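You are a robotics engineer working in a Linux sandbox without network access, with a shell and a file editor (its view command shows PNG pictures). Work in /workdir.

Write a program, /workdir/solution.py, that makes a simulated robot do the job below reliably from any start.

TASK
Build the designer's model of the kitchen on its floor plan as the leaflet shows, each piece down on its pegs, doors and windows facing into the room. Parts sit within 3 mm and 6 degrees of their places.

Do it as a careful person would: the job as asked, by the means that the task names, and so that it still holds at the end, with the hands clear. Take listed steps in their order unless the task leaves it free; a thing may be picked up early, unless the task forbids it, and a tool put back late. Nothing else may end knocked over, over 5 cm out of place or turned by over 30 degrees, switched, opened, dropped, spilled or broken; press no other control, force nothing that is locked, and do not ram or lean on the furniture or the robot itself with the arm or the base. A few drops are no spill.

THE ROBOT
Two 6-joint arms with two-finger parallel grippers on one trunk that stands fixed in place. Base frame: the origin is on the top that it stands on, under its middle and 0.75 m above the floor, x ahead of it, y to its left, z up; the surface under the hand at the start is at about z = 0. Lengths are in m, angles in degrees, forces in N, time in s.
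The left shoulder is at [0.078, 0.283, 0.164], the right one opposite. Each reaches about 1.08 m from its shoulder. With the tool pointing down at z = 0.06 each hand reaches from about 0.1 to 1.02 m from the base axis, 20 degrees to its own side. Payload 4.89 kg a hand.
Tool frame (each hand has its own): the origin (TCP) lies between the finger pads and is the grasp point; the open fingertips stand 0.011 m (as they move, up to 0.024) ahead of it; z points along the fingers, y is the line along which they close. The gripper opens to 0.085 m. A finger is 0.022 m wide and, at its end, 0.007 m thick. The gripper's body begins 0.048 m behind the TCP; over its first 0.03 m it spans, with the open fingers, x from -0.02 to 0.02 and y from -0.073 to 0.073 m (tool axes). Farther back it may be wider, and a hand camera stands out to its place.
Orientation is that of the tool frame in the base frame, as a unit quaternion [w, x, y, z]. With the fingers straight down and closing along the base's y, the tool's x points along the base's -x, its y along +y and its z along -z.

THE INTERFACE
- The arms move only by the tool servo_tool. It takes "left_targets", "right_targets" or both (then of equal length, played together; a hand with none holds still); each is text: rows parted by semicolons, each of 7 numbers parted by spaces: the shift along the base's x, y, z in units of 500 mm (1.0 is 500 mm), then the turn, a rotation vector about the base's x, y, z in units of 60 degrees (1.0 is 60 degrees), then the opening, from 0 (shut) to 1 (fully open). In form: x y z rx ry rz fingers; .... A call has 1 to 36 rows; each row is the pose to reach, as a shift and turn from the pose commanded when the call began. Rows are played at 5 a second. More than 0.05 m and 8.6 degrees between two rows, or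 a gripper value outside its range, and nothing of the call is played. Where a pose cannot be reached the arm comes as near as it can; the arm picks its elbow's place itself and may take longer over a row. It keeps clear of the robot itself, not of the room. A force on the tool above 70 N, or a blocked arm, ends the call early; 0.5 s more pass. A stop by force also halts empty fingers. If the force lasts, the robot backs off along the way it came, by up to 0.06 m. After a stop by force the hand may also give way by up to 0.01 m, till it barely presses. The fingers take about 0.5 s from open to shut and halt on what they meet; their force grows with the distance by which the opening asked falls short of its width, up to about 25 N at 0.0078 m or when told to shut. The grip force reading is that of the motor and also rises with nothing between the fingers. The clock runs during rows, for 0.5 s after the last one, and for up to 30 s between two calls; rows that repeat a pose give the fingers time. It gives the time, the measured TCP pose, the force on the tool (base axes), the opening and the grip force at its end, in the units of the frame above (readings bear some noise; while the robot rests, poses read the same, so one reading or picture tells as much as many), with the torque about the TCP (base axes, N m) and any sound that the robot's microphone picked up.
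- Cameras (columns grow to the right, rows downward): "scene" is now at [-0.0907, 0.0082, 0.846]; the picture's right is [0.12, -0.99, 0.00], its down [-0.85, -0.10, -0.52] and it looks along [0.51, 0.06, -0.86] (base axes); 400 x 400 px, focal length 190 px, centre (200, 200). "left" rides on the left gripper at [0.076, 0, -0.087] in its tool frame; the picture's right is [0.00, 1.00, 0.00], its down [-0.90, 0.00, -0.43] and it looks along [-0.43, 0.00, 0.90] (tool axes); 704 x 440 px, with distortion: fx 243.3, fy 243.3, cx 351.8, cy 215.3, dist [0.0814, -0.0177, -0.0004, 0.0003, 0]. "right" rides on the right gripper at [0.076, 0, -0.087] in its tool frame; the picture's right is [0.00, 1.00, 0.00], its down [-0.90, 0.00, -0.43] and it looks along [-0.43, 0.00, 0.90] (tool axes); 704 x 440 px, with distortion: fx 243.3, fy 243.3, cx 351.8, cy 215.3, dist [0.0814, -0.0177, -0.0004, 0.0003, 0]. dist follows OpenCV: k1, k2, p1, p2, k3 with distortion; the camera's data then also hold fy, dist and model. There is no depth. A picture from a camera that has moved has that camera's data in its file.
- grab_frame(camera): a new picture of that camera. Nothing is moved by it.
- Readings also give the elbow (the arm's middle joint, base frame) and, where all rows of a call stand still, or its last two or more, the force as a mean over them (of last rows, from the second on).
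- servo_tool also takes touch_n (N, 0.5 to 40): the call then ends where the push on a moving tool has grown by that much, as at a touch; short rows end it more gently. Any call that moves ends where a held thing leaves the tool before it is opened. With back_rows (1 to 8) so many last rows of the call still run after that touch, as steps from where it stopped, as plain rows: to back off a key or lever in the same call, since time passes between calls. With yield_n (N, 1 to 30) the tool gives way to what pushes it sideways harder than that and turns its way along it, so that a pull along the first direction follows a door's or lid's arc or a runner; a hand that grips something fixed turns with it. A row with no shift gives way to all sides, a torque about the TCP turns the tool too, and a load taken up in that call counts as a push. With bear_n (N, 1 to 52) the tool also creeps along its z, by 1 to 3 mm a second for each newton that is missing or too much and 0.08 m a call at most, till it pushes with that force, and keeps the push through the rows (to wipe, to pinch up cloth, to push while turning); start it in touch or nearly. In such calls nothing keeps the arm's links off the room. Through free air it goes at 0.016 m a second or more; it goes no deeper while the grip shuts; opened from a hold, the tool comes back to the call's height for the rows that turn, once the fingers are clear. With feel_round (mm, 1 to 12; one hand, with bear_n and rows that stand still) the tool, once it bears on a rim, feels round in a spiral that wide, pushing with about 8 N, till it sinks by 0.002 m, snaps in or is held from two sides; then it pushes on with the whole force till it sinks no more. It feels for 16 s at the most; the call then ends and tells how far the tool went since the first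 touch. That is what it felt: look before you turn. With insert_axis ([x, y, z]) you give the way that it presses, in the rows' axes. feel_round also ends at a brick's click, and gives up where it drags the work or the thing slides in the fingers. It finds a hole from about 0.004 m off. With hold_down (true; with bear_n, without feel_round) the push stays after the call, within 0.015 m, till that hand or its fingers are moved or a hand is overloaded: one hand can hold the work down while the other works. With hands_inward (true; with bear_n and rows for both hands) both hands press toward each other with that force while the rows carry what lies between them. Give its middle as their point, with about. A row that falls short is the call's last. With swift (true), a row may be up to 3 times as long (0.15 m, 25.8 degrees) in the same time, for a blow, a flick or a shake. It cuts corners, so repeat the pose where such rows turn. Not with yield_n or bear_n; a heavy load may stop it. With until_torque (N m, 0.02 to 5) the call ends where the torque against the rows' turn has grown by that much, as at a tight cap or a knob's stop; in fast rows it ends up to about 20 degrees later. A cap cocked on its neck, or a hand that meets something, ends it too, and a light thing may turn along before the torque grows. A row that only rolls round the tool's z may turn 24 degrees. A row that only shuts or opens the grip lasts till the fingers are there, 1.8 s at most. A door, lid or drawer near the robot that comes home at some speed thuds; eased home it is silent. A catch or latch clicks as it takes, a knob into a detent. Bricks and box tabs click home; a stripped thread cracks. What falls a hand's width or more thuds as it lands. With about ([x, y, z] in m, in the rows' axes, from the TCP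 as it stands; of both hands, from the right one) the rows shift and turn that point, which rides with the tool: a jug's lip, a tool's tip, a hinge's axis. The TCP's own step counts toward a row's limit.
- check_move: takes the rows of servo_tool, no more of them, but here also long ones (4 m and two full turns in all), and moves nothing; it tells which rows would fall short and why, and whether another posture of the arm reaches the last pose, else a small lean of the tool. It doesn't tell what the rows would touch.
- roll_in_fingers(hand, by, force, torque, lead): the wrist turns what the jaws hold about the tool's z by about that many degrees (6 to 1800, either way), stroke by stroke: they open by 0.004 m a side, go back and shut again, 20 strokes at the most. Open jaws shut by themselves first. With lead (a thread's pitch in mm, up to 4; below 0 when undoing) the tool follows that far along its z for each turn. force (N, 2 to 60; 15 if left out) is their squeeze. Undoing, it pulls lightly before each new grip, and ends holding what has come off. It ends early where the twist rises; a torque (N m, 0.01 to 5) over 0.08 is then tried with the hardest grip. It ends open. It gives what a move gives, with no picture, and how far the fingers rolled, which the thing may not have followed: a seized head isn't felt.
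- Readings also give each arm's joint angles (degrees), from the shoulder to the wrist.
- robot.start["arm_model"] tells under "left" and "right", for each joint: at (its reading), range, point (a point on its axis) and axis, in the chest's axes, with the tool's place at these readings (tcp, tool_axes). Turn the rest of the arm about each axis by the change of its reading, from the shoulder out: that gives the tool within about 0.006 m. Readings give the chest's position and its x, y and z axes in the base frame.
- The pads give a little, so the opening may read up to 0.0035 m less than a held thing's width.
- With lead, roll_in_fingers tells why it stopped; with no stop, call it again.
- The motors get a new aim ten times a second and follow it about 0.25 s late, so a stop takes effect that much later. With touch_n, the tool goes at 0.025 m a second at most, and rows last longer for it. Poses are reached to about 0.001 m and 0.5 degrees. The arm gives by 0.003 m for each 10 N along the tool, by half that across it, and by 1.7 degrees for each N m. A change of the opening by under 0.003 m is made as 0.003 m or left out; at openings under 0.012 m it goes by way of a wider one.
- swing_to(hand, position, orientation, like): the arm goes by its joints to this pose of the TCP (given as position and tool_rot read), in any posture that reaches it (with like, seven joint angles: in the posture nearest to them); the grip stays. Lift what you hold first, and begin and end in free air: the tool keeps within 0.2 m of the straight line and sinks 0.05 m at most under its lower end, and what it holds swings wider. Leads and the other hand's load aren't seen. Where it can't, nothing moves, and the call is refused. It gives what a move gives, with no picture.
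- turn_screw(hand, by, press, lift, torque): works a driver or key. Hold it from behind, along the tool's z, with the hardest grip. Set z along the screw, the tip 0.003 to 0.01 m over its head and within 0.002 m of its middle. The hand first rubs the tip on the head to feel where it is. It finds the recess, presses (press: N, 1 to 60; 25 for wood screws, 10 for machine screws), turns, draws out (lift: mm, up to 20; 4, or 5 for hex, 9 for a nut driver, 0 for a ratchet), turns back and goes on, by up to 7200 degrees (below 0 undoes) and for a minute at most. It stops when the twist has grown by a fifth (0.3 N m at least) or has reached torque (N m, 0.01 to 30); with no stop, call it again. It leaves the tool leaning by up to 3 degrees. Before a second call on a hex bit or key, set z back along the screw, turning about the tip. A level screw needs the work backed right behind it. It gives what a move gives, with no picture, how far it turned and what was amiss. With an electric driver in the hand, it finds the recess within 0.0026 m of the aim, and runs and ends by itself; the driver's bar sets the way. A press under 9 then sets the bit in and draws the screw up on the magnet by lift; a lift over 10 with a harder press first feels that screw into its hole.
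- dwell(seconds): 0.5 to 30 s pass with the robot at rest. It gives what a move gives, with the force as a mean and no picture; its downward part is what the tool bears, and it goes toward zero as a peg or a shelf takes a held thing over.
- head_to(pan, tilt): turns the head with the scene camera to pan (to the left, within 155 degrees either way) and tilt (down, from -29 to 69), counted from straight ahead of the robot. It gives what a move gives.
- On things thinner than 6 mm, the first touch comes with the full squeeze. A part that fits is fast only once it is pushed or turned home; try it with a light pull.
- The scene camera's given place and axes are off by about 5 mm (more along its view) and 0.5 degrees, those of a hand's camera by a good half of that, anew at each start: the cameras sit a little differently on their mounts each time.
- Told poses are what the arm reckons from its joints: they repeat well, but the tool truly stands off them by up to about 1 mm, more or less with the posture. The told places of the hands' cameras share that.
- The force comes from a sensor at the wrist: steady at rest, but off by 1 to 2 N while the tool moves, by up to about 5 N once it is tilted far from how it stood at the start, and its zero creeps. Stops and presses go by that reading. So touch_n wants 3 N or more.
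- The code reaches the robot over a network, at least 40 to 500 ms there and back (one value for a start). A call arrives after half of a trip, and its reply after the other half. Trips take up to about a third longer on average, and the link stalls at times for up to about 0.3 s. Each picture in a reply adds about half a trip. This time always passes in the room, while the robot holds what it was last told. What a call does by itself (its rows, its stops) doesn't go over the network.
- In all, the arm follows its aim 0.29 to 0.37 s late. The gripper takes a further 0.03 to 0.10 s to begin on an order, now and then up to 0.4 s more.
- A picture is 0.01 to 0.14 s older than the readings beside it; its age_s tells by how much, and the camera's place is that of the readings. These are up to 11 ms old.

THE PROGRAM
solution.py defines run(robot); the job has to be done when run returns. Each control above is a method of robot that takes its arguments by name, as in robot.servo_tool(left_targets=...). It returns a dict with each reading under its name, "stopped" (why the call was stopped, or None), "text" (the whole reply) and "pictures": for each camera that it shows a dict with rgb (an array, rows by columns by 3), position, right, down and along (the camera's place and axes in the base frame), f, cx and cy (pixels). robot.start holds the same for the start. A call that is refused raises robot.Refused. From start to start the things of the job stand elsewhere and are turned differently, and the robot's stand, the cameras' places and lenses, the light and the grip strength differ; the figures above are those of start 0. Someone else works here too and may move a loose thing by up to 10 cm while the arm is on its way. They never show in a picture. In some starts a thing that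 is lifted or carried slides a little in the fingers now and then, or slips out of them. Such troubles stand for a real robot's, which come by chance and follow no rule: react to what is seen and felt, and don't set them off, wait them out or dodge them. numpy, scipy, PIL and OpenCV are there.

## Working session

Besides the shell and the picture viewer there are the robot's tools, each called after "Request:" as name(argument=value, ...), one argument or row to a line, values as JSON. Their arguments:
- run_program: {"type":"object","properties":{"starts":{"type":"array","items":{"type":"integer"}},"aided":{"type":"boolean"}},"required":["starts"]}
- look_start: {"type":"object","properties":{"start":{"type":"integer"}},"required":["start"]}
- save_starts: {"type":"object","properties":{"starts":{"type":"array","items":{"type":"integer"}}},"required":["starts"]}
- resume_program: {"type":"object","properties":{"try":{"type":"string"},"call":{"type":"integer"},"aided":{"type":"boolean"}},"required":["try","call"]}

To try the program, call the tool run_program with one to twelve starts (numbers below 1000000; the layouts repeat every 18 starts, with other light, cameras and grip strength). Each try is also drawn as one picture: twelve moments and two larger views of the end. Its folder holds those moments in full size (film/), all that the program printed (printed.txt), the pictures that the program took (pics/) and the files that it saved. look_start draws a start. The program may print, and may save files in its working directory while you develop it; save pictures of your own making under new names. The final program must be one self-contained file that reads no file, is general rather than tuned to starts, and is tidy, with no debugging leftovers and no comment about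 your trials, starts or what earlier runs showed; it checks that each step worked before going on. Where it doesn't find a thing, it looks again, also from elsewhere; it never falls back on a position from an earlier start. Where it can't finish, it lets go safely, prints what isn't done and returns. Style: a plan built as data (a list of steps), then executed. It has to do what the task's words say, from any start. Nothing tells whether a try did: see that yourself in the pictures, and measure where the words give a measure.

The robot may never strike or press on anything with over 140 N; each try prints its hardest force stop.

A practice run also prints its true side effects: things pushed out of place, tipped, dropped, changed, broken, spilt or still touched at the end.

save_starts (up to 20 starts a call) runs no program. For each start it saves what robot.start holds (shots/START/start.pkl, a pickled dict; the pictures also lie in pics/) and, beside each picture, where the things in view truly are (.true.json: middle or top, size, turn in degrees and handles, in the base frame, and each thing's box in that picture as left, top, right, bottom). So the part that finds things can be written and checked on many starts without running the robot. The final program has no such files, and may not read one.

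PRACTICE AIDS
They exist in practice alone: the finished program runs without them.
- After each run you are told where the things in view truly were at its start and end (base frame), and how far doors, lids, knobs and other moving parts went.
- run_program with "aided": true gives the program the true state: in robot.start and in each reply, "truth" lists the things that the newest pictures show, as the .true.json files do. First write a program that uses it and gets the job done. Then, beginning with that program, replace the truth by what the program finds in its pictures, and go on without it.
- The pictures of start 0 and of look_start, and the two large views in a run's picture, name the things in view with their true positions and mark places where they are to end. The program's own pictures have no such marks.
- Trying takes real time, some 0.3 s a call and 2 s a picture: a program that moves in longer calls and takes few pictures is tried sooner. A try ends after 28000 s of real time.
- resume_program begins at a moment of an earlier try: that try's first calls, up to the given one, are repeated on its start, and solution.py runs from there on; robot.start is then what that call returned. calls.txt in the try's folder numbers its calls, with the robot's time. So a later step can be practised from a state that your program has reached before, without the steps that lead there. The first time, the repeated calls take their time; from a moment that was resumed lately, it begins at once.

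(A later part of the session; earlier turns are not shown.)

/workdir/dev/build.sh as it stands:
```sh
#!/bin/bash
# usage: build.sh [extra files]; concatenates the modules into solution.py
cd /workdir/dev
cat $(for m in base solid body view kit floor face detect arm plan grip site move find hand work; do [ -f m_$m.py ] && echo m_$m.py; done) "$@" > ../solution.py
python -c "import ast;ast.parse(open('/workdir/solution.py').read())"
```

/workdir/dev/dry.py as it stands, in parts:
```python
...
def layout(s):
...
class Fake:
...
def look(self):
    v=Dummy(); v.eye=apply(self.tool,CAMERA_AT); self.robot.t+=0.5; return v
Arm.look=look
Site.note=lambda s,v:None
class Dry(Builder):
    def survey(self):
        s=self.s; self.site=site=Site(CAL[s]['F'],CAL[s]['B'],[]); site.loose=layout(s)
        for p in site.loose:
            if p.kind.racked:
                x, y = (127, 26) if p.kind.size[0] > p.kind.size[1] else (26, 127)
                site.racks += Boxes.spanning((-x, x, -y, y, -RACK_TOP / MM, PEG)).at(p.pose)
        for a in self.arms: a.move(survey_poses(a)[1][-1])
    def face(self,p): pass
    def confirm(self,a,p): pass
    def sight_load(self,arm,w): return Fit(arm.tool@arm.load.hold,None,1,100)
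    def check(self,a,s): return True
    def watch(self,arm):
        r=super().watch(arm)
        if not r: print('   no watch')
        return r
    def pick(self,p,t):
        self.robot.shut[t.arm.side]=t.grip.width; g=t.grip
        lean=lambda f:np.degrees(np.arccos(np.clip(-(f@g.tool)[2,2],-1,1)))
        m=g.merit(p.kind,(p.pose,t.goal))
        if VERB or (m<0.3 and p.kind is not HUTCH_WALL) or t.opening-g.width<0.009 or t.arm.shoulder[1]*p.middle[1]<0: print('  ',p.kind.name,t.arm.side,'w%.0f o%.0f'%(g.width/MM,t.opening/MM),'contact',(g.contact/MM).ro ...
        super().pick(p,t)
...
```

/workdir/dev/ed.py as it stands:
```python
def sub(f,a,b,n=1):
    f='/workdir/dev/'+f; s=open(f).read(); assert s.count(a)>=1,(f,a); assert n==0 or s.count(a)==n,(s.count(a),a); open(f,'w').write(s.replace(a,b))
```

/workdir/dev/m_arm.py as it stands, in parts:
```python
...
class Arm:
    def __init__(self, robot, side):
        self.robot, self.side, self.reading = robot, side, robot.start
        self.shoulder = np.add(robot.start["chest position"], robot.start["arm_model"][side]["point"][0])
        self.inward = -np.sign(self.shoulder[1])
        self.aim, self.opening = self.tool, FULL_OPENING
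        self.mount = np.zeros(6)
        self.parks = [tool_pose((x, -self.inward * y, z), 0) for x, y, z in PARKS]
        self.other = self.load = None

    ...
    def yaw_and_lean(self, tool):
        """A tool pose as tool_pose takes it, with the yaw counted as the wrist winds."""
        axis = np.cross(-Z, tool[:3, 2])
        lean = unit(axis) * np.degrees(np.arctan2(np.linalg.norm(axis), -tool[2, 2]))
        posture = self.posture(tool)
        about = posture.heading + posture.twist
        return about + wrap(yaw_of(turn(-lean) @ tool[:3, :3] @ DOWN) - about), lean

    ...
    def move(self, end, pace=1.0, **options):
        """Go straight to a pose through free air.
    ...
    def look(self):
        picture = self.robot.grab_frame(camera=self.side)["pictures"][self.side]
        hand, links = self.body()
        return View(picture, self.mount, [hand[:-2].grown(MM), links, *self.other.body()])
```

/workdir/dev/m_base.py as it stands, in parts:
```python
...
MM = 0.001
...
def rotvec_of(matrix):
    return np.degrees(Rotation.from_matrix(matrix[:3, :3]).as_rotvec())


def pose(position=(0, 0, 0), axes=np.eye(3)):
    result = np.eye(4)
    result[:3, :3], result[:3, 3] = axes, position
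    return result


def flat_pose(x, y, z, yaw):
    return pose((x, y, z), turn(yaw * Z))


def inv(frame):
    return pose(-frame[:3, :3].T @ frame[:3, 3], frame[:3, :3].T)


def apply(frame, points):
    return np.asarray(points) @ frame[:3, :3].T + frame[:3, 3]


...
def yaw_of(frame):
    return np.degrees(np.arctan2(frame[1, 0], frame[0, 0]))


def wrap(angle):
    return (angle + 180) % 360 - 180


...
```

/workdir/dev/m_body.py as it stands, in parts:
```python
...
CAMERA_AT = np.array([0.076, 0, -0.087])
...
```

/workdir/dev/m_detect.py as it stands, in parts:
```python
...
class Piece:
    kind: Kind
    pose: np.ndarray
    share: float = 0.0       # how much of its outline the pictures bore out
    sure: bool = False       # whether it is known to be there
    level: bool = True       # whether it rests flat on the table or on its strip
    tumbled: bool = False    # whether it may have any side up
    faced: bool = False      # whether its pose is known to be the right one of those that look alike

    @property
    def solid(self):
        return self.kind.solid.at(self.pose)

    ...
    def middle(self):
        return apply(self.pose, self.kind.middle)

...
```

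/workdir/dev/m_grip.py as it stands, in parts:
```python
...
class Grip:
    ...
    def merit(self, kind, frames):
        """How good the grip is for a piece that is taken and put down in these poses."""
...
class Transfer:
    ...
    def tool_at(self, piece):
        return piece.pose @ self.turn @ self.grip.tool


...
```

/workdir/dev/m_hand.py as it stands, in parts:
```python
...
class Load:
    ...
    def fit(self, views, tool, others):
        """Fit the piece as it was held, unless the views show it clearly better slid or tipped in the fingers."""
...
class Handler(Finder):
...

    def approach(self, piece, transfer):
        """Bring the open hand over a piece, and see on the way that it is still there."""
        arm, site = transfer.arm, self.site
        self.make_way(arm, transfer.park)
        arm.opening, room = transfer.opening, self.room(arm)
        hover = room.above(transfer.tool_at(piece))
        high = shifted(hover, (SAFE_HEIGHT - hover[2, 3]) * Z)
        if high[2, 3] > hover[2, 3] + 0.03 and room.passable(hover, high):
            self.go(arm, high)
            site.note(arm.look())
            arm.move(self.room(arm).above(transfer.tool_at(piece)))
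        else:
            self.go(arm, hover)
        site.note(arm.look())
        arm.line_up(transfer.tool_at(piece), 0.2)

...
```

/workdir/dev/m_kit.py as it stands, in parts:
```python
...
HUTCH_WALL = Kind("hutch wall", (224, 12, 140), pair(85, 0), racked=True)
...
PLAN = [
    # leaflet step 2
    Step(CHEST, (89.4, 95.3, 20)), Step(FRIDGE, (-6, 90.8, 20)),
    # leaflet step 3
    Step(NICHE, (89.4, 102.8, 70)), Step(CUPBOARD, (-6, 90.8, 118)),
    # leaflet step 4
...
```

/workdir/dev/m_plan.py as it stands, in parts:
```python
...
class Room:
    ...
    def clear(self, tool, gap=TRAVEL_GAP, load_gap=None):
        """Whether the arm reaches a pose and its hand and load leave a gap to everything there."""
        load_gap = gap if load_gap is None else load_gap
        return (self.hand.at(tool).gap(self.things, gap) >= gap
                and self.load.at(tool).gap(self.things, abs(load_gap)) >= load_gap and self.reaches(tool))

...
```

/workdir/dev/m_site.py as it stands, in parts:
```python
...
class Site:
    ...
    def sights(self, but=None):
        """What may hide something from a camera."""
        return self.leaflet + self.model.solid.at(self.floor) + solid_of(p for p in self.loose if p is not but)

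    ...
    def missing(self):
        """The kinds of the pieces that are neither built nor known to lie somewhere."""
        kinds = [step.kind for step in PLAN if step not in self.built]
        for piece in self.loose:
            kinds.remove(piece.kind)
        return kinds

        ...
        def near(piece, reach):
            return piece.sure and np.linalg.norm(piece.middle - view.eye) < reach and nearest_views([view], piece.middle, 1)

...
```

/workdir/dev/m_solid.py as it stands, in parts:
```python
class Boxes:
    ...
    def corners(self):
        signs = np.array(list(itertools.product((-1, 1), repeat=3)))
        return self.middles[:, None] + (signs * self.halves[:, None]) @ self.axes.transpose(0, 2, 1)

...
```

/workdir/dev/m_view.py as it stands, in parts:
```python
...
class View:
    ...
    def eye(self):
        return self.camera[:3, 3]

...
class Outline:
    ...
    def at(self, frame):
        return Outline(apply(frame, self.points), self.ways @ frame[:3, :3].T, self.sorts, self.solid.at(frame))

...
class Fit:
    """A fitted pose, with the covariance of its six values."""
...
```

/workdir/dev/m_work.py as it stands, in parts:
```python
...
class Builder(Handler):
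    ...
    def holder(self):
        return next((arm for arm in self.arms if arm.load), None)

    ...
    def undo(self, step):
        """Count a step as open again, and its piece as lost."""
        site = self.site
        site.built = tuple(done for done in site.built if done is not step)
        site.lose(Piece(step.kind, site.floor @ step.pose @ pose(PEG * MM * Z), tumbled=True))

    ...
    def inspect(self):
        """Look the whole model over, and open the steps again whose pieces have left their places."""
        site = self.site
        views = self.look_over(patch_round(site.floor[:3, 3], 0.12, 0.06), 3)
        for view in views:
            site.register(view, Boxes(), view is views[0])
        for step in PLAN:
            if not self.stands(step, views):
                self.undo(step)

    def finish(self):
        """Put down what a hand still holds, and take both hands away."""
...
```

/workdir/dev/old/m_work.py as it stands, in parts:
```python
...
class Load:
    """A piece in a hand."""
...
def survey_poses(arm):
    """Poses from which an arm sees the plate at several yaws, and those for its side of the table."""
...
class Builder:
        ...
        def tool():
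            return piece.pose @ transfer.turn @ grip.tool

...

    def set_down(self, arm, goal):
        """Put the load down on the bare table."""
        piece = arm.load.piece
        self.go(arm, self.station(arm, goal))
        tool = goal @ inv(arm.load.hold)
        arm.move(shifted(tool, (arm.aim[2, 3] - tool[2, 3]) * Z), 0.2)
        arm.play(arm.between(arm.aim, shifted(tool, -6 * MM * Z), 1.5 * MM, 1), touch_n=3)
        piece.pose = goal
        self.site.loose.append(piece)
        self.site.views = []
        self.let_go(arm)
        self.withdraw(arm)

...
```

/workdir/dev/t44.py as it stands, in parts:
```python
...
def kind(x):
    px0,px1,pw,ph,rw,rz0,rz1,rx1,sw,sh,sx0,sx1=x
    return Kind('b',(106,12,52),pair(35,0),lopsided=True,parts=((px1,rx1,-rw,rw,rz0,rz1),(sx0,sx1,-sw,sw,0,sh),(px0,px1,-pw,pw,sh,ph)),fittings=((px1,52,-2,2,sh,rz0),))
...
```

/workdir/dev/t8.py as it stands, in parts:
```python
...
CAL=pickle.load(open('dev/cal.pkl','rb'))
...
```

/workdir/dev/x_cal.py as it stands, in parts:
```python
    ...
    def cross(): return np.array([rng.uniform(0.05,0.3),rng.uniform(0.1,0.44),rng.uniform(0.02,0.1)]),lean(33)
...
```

```bash
cd /workdir/dev
python - <<'E'
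from ed import sub
sub('m_work.py','''        for step in PLAN:
            if not self.stands(step, views):
                self.undo(step)
''','''        for step in site.built:
            if not step.kind.pegs and not self.stands(step, views):
                self.undo(step)
''')
E
cat > x_log.py <<'E'


# ---- development log (not part of the final program) ----
import pickle, time, traceback
LOG, STATE = [], dict(pics=0, t=0.0, truth=None, b=None, step=None)
def say(*a): print('%5.0f' % STATE['t'], *a, flush=True)
def r1(v, k=1): return str(np.round(np.asarray(v, float), k).tolist()).replace(' ', '')
def slim(a): return {k: v for k, v in a.reading.items() if k not in ('pictures', 'text', 'truth', 'arm_model')}
def snap(b):
    s = b.site
    return dict(pic=STATE['pics'], t=STATE['t'], floor=s.floor, leaflet=vars(s.leaflet), racks=vars(s.bare_racks), built=[PLAN.index(st) for st in s.built],
        step=STATE['step'] and PLAN.index(STATE['step']), loose=[{**vars(p), 'kind': p.kind.name} for p in s.loose], lost=[{**vars(p), 'kind': p.kind.name} for p in s.lost],
        views=[v.number for v in s.views],
        arms={a.side: dict(reading=slim(a), aim=a.aim, mount=a.mount, opening=a.opening,
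            load=a.load and dict(name=a.load.piece.kind.name, hold=a.load.hold, grip=vars(a.load.transfer.grip), goal=a.load.transfer.goal, release=a.load.transfer.release)) for a in b.arms})
class Spy:
    def __init__(s, robot): s._r = robot; s.start = robot.start; s.Refused = robot.Refused
    def __getattr__(s, name):
        f = getattr(s._r, name)
        def g(**k):
            r = f(**k); STATE['t'] = r.get('time', STATE['t'])
            if name == 'grab_frame':
                STATE['pics'] += 1; STATE['truth'] = r.get('truth')
                LOG.append(('pic', k['camera'], r.get('truth'), {a.side: (slim(a), a.mount) for a in STATE['b'].arms}))
            if r.get('stopped'): say('STOPPED', r['stopped'][:120])
            t = r.get('text', '')
            for w in ('thud', 'click', 'crack', 'sound'):
                if w in t: say('SOUND', t[max(0, t.index(w) - 40):t.index(w) + 60].replace('\n', ' ')); break
            return r
        return g
def wrap_method(cls, name, before=None, after=None, log=True):
    f = getattr(cls, name)
    def g(self, *a, **k):
        b = STATE['b']
        if log and b and b.site is not None: LOG.append((name, snap(b), [getattr(x, 'side', None) or getattr(getattr(x, 'kind', None), 'name', None) or getattr(x, 'number', None) or (x if isinstance(x, (bool, np.bool_, np.ndarray)) else None) for x in a]))
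        if before: before(self, *a, **k)
        r = f(self, *a, **k)
        if after: after(self, r, *a, **k)
        return r
    setattr(cls, name, g)
_fit_pose = fit_pose
FITS = []
def fit_pose(*a, **k):
    r = _fit_pose(*a, **k); FITS.append(r); del FITS[:-60]; return r
_calibrate = calibrate
def calibrate(*a):
    r = _calibrate(*a); say('calibrate %.2f' % r[2], r1(r[1][:3] / MM), r1(r[1][3:], 2)); return r
def fs(f): return '%.2f/%.2f/%d' % (f.share, f.even_share, f.count)
def true_of(kind, near):
    tt = [t for t in STATE['truth'] or [] if t['name'].endswith(kind.name)]
    return min(tt, key=lambda t: np.linalg.norm(t['centre'][:2] - near[:2])) if tt else None
def terr(kind, frame):
    c = apply(frame, (kind.solid.corners().reshape(-1, 3).max(0) + kind.solid.corners().reshape(-1, 3).min(0)) / 2); t = true_of(kind, c)
    return t and r1((t['centre'] - c) / MM) + ' %.0f' % wrap(t['yaw'] - yaw_of(frame))
def _looked(a, v): v.number = STATE['pics'] - 1
def _pick(b, p, t):
    g = t.grip
    say('PICK', p.kind.name, t.arm.side, r1(p.middle, 2), 'w%.0f o%.0f' % (g.width / MM, t.opening / MM), 'contact', r1(g.contact / MM, 0), 'lean %.0f' % np.linalg.norm(t.arm.yaw_and_lean(t.tool_at(p))[1]), 'merit %.2f' % g.merit(p.kind, (p.pose, t.goal)))
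def _approached(b, r, p, t): say('  over %.2f' % p.share, 'true-est', terr(p.kind, p.pose))
def _picked(b, r, p, t):
    a = t.arm; LOG.append(('lifted', snap(b), [a.side])); v = a.look(); f = a.load.fit([v], a.tool, b.site.sights())
    say('  lifted w%.1f' % (a.width / MM), 'F', r1(a.force), fs(f), 'slid', slid_by(a, inv(a.tool) @ f.pose), 'true', terr(p.kind, a.tool @ a.load.hold))
def slid_by(a, hold):
    g = a.load.transfer.grip; sl = pose(-g.contact) @ g.tool @ hold @ pose(g.contact)
    return r1(sl[:3, 3] / MM) + r1(rotvec_of(sl))
def off(frame, place):
    d = inv(place) @ frame
    return r1(d[:3, 3] / MM) + r1(rotvec_of(d @ flat_pose(0, 0, 0, -30 * round(yaw_of(d) / 30))))
def _sight(b, *a): FITS.clear()
def _sighted(b, fit, a, w, e=None):
    k = a.load.piece.kind; n = 2 if w else 1
    sd = max(np.sqrt(np.linalg.eigvalsh((J @ fit.covariance @ J.T)[:2, :2]).max()) for h in k.hole_points for J in [np.c_[np.eye(3), np.radians(np.cross(np.eye(3), h - a.load.transfer.grip.contact)).T]])
    say('  sight' + '+' * bool(e) + '*' * bool(w), ' '.join('%.2f' % f.share for f in FITS[:n]), fs(FITS[n]), *(['SLID', fs(fit)] if fit is not FITS[n] else []), 'at', off(fit.pose, b.site.floor @ STATE['step'].pose),
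        'slid', slid_by(a, a.load.hold), 'sd%.1f' % (sd / MM), 'true', terr(k, a.tool @ inv(a.load.transfer.grip.tool)))
def _push(b, a, home): STATE['f'] = a.force; STATE['pushing'] = []
def _played(a, r, *x, **k):
    if STATE.get('pushing') is not None: STATE['pushing'].append(r1(a.force - STATE['f']) + ' %.1f' % ((a.tool[2, 3] - a.aim[2, 3]) / MM))
def _pushed(b, r, a, home): say('  push', r, *STATE['pushing']); STATE['pushing'] = None
def _stands(b, *a): STATE['n'] = STATE['pics']
def _stood(b, r, st, v):
    f = FITS[-1]; say('  stands', st.kind.name, r, fs(f), off(f.pose, b.site.floor @ st.pose), 'looks', STATE['pics'] - STATE['n'], 'true', terr(st.kind, b.site.floor @ st.pose))
def _surveyed(b, r): say('survey', r1(b.site.floor[:2, 3], 3), r1(yaw_of(b.site.floor)), 'missing', [k.name for k in b.site.missing()], [(p.kind.name[:5], int(p.share * 100)) for p in b.site.loose if not p.sure])
def _detected(s, r, span, lying):
    if lying: say('detect', r1(span, 2), 'missing', [k.name for k in s.missing()], [(p.kind.name[:5], int(p.share * 100), r1(p.middle, 3), r1(p.up, 0)) for p in s.loose[-2:] + s.doubtful[:2]])
def _examine(b, p): STATE['was'] = p.share
def _examined(b, r, p): say('examine', p.kind.name, p.sure, '%.2f -> %.2f' % (STATE['was'], p.share), r1(p.middle, 2), 'true-est', terr(p.kind, p.pose))
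def _face(b, p): STATE['n'] = STATE['pics']
def _faced(b, r, p):
    if len(getattr(p, 'scores', ())) > 1: say('face', p.kind.name, p.faced, r1(p.scores, 2), 'looks', STATE['pics'] - STATE['n'])
wrap_method(Arm, 'look', None, _looked, False)
wrap_method(Arm, 'play', None, _played, False)
wrap_method(Site, 'detect', None, _detected)
wrap_method(Site, 'note')
wrap_method(Builder, 'approach', None, _approached)
wrap_method(Builder, 'pick', _pick, _picked)
wrap_method(Builder, 'plan')
wrap_method(Builder, 'sight_load', _sight, _sighted)
wrap_method(Builder, 'push', _push, _pushed)
wrap_method(Builder, 'stands', _stands, _stood)
wrap_method(Builder, 'survey', lambda b: STATE.update(b=b), _surveyed)
wrap_method(Builder, 'examine', _examine, _examined)
wrap_method(Builder, 'face', _face, _faced)
wrap_method(Builder, 'mend')
wrap_method(Builder, 'set_down', lambda b, a, g: say('  set down', r1(g[:3, 3], 2)))
wrap_method(Builder, 'watch', None, lambda b, r, a, g: say('  watch', r))
_carry_out = Builder.carry_out
def carry_out(b, st):
    STATE['step'] = st
    under = [s for s in PLAN if s.kind.pegs and s.at[2] + s.kind.size[2] == st.at[2] and abs(s.at[0] - st.at[0]) < 60 and abs(s.at[1] - st.at[1]) < 60]
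    if st in STATE.setdefault('failed', []) or any(s not in b.site.built for s in under): return
    try: _carry_out(b, st)
    except GivingUp as e:
        say('FAILED', e); STATE['failed'].append(st)
        if b.holder and b.holder.load.piece.kind.racked: raise
    pickle.dump(LOG, open('log.pkl', 'wb'))
Builder.carry_out = carry_out
_run = run
def run(robot):
    t0 = time.process_time()
    try:
        _run(Spy(robot))
    except Exception:
        print(traceback.format_exc())
    finally:
        pickle.dump(LOG, open('log.pkl', 'wb')); say('end cpu', round(time.process_time() - t0), 'pics', STATE['pics'])
E
python - <<'E'
import re
s=open('dry.py').read()
a=s.index('class Dry(Builder):')
s=s[:a]+'''Site.register=lambda s,*a:np.eye(4)
Arm.falls_short=lambda s,e:False
Load.fit=lambda s,v,tool,o:Fit(tool@s.hold,None,np.ones(99,bool),np.zeros(99,int))
class Dry(Builder):
    def survey(self):
        s=self.s; self.site=site=Site(CAL[s]['F'],CAL[s]['B'],[]); site.loose=layout(s)
        for p in site.loose: p.sure=p.faced=True
        for a in self.arms: a.move(survey_poses(a)[1][-1])
    def face(self,p): p.faced=True
    def examine(self,p): p.sure=True
    def sight_load(self,arm,w,e=None): return arm.load.fit([],arm.tool,None)
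    def stands(self,a,s): return True
    def watch(self,arm,g):
        r=super().watch(arm,g)
        if not r: print('   no watch')
        return r
    def set_down(self,a,g):
        print('   set down',a.load.piece.kind.name,g[:3,3].round(2)); super().set_down(a,g)
    def pick(self,p,t):
        self.robot.shut[t.arm.side]=t.grip.width; g=t.grip
        lean=lambda f:np.degrees(np.arccos(np.clip(-(f@g.tool)[2,2],-1,1)))
        m=g.merit(p.kind,(p.pose,t.goal))
        if VERB or (m<0.3 and p.kind is not HUTCH_WALL) or t.opening-g.width<0.009 or t.arm.shoulder[1]*p.middle[1]<0: print('  ',p.kind.name,t.arm.side,'w%.0f o%.0f'%(g.width/MM,t.opening/MM),'contact',(g.contact/MM).round(),'spread %.1f'%(g.spread/MM),'lean %.0f %.0f'%(lean(p.pose),lean(t.goal)),'merit %.2f'%m,'park',[k for k,q in enumerate(t.arm.other.parks) if q is t.park],'shun',len(self.shunned),flush=True)
        super().pick(p,t)
import dv; dv.TRIES=4
VERB='-v' in sys.argv
if __name__=='__main__':
  for s in [int(a) for a in sys.argv[1:] if a!='-v']:
    rb=Fake(); b=Dry(rb); b.s=s; t0=time.time(); print('layout',s,flush=True)
    try:
        b.survey()
        for st in PLAN:
            t1=time.time(); b.carry_out(st)
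            if time.time()-t1>8: print('     slow',st.kind.name,round(time.time()-t1),flush=True)
        b.inspect(); b.finish()
    except (GivingUp,Trouble) as e: print('  FAILED',e)
    print('  cpu',round(time.time()-t0),'robot',round(rb.t),flush=True)
'''
s=s.replace("v.eye=apply(self.tool,CAMERA_AT);","v.eye=apply(self.tool,CAMERA_AT); v.camera=None;")
open('dry.py','w').write(s)
E
cd ..; export OMP_NUM_THREADS=1 OPENBLAS_NUM_THREADS=1; (timeout 500 python dev/dry.py 1 -v > /tmp/d1.txt 2>&1 &  timeout 500 python dev/dry.py 12 > /tmp/d2.txt 2>&1; wait); cat /tmp/d1.txt /tmp/d2.txt
```

```text
layout 1
   drawer chest right w33 o49 contact [-0.  0. 35.] spread 10.7 lean 0 0 merit 1.00 park [0] shun 0
   fridge left w42 o58 contact [ 0.  0. 83.] spread 10.7 lean 0 0 merit 1.00 park [1] shun 0
   beadboard niche right w18 o34 contact [-0.  0. 14.] spread 9.4 lean 0 0 merit 0.94 park [0] shun 0
   fridge cupboard left w50 o66 contact [ 0. -0. 17.] spread 10.7 lean 0 0 merit 1.00 park [1] shun 0
   pantry right w33 o49 contact [ -0.   0. 112.] spread 9.4 lean 0 0 merit 0.94 park [0] shun 0
   china cupboard right w22 o28 contact [ 3.  0. 37.] spread 8.9 lean 12 12 merit 0.81 park [0] shun 0
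   pantry right w33 o49 contact [ -0.   0. 110.] spread 10.7 lean 0 0 merit 1.00 park [0] shun 0
   crown molding right w33 o49 contact [-22.   0.   9.] spread 5.0 lean 33 33 merit -0.15 park [0] shun 0
   knee wall right w20 o36 contact [-0.  0. 43.] spread 10.7 lean 0 0 merit 1.00 park [0] shun 0
   island base left w48 o64 contact [ 0.  0. 28.] spread 10.7 lean 0 0 merit 1.00 park [0] shun 0
   sink unit left w32 o48 contact [ 0.  0. 26.] spread 10.7 lean 0 0 merit 1.00 park [0] shun 0
   balustrade right w12 o28 contact [-0.  0. 47.] spread 6.9 lean 0 0 merit 0.69 park [0] shun 0
   island top right w55 o71 contact [0. 0. 6.] spread 6.7 lean 0 0 merit 0.67 park [1] shun 0
   sink counter left w34 o50 contact [0. 0. 6.] spread 6.7 lean 0 0 merit 0.67 park [0] shun 0
   pedal bin right w16 o32 contact [ 0. -0. 15.] spread 5.7 lean 0 0 merit 0.57 park [0] shun 0
   microwave right w20 o36 contact [ 0.  2. 11.] spread 7.3 lean 12 12 merit 0.66 park [0] shun 0
   arch left w12 o28 contact [ -0.   0. 126.] spread 10.2 lean 0 0 merit 1.00 park [0] shun 0
   hutch wall left w12 o28 contact [ 55.   0. 136.] spread 6.7 lean 0 0 merit -1.05 park [0] shun 0
     slow hutch wall 24
   patio door wall right w12 o28 contact [  0.   0. 110.] spread 10.7 lean 0 0 merit 1.00 park [0] shun 0
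   window wall right w12 o28 contact [ 0.  0. 95.] spread 10.7 lean 0 0 merit 1.00 park [0] shun 0
     slow window wall 26
  cpu 89 robot 1037
layout 12
   island top right w55 o71 contact [0. 0. 6.] spread 6.7 lean 0 0 merit 0.67 park [1] shun 0
   microwave right w34 o44 contact [-0. -0. 11.] spread 4.6 lean 57 57 merit -0.45 park [0] shun 0
   set down microwave [ 0.28 -0.27  0.  ]
     slow microwave 36
     slow hutch wall 24
     slow window wall 37
  cpu 128 robot 1075
```

```bash
cd /workdir; dev/build.sh x_log.py
```

```text
(no output)
```

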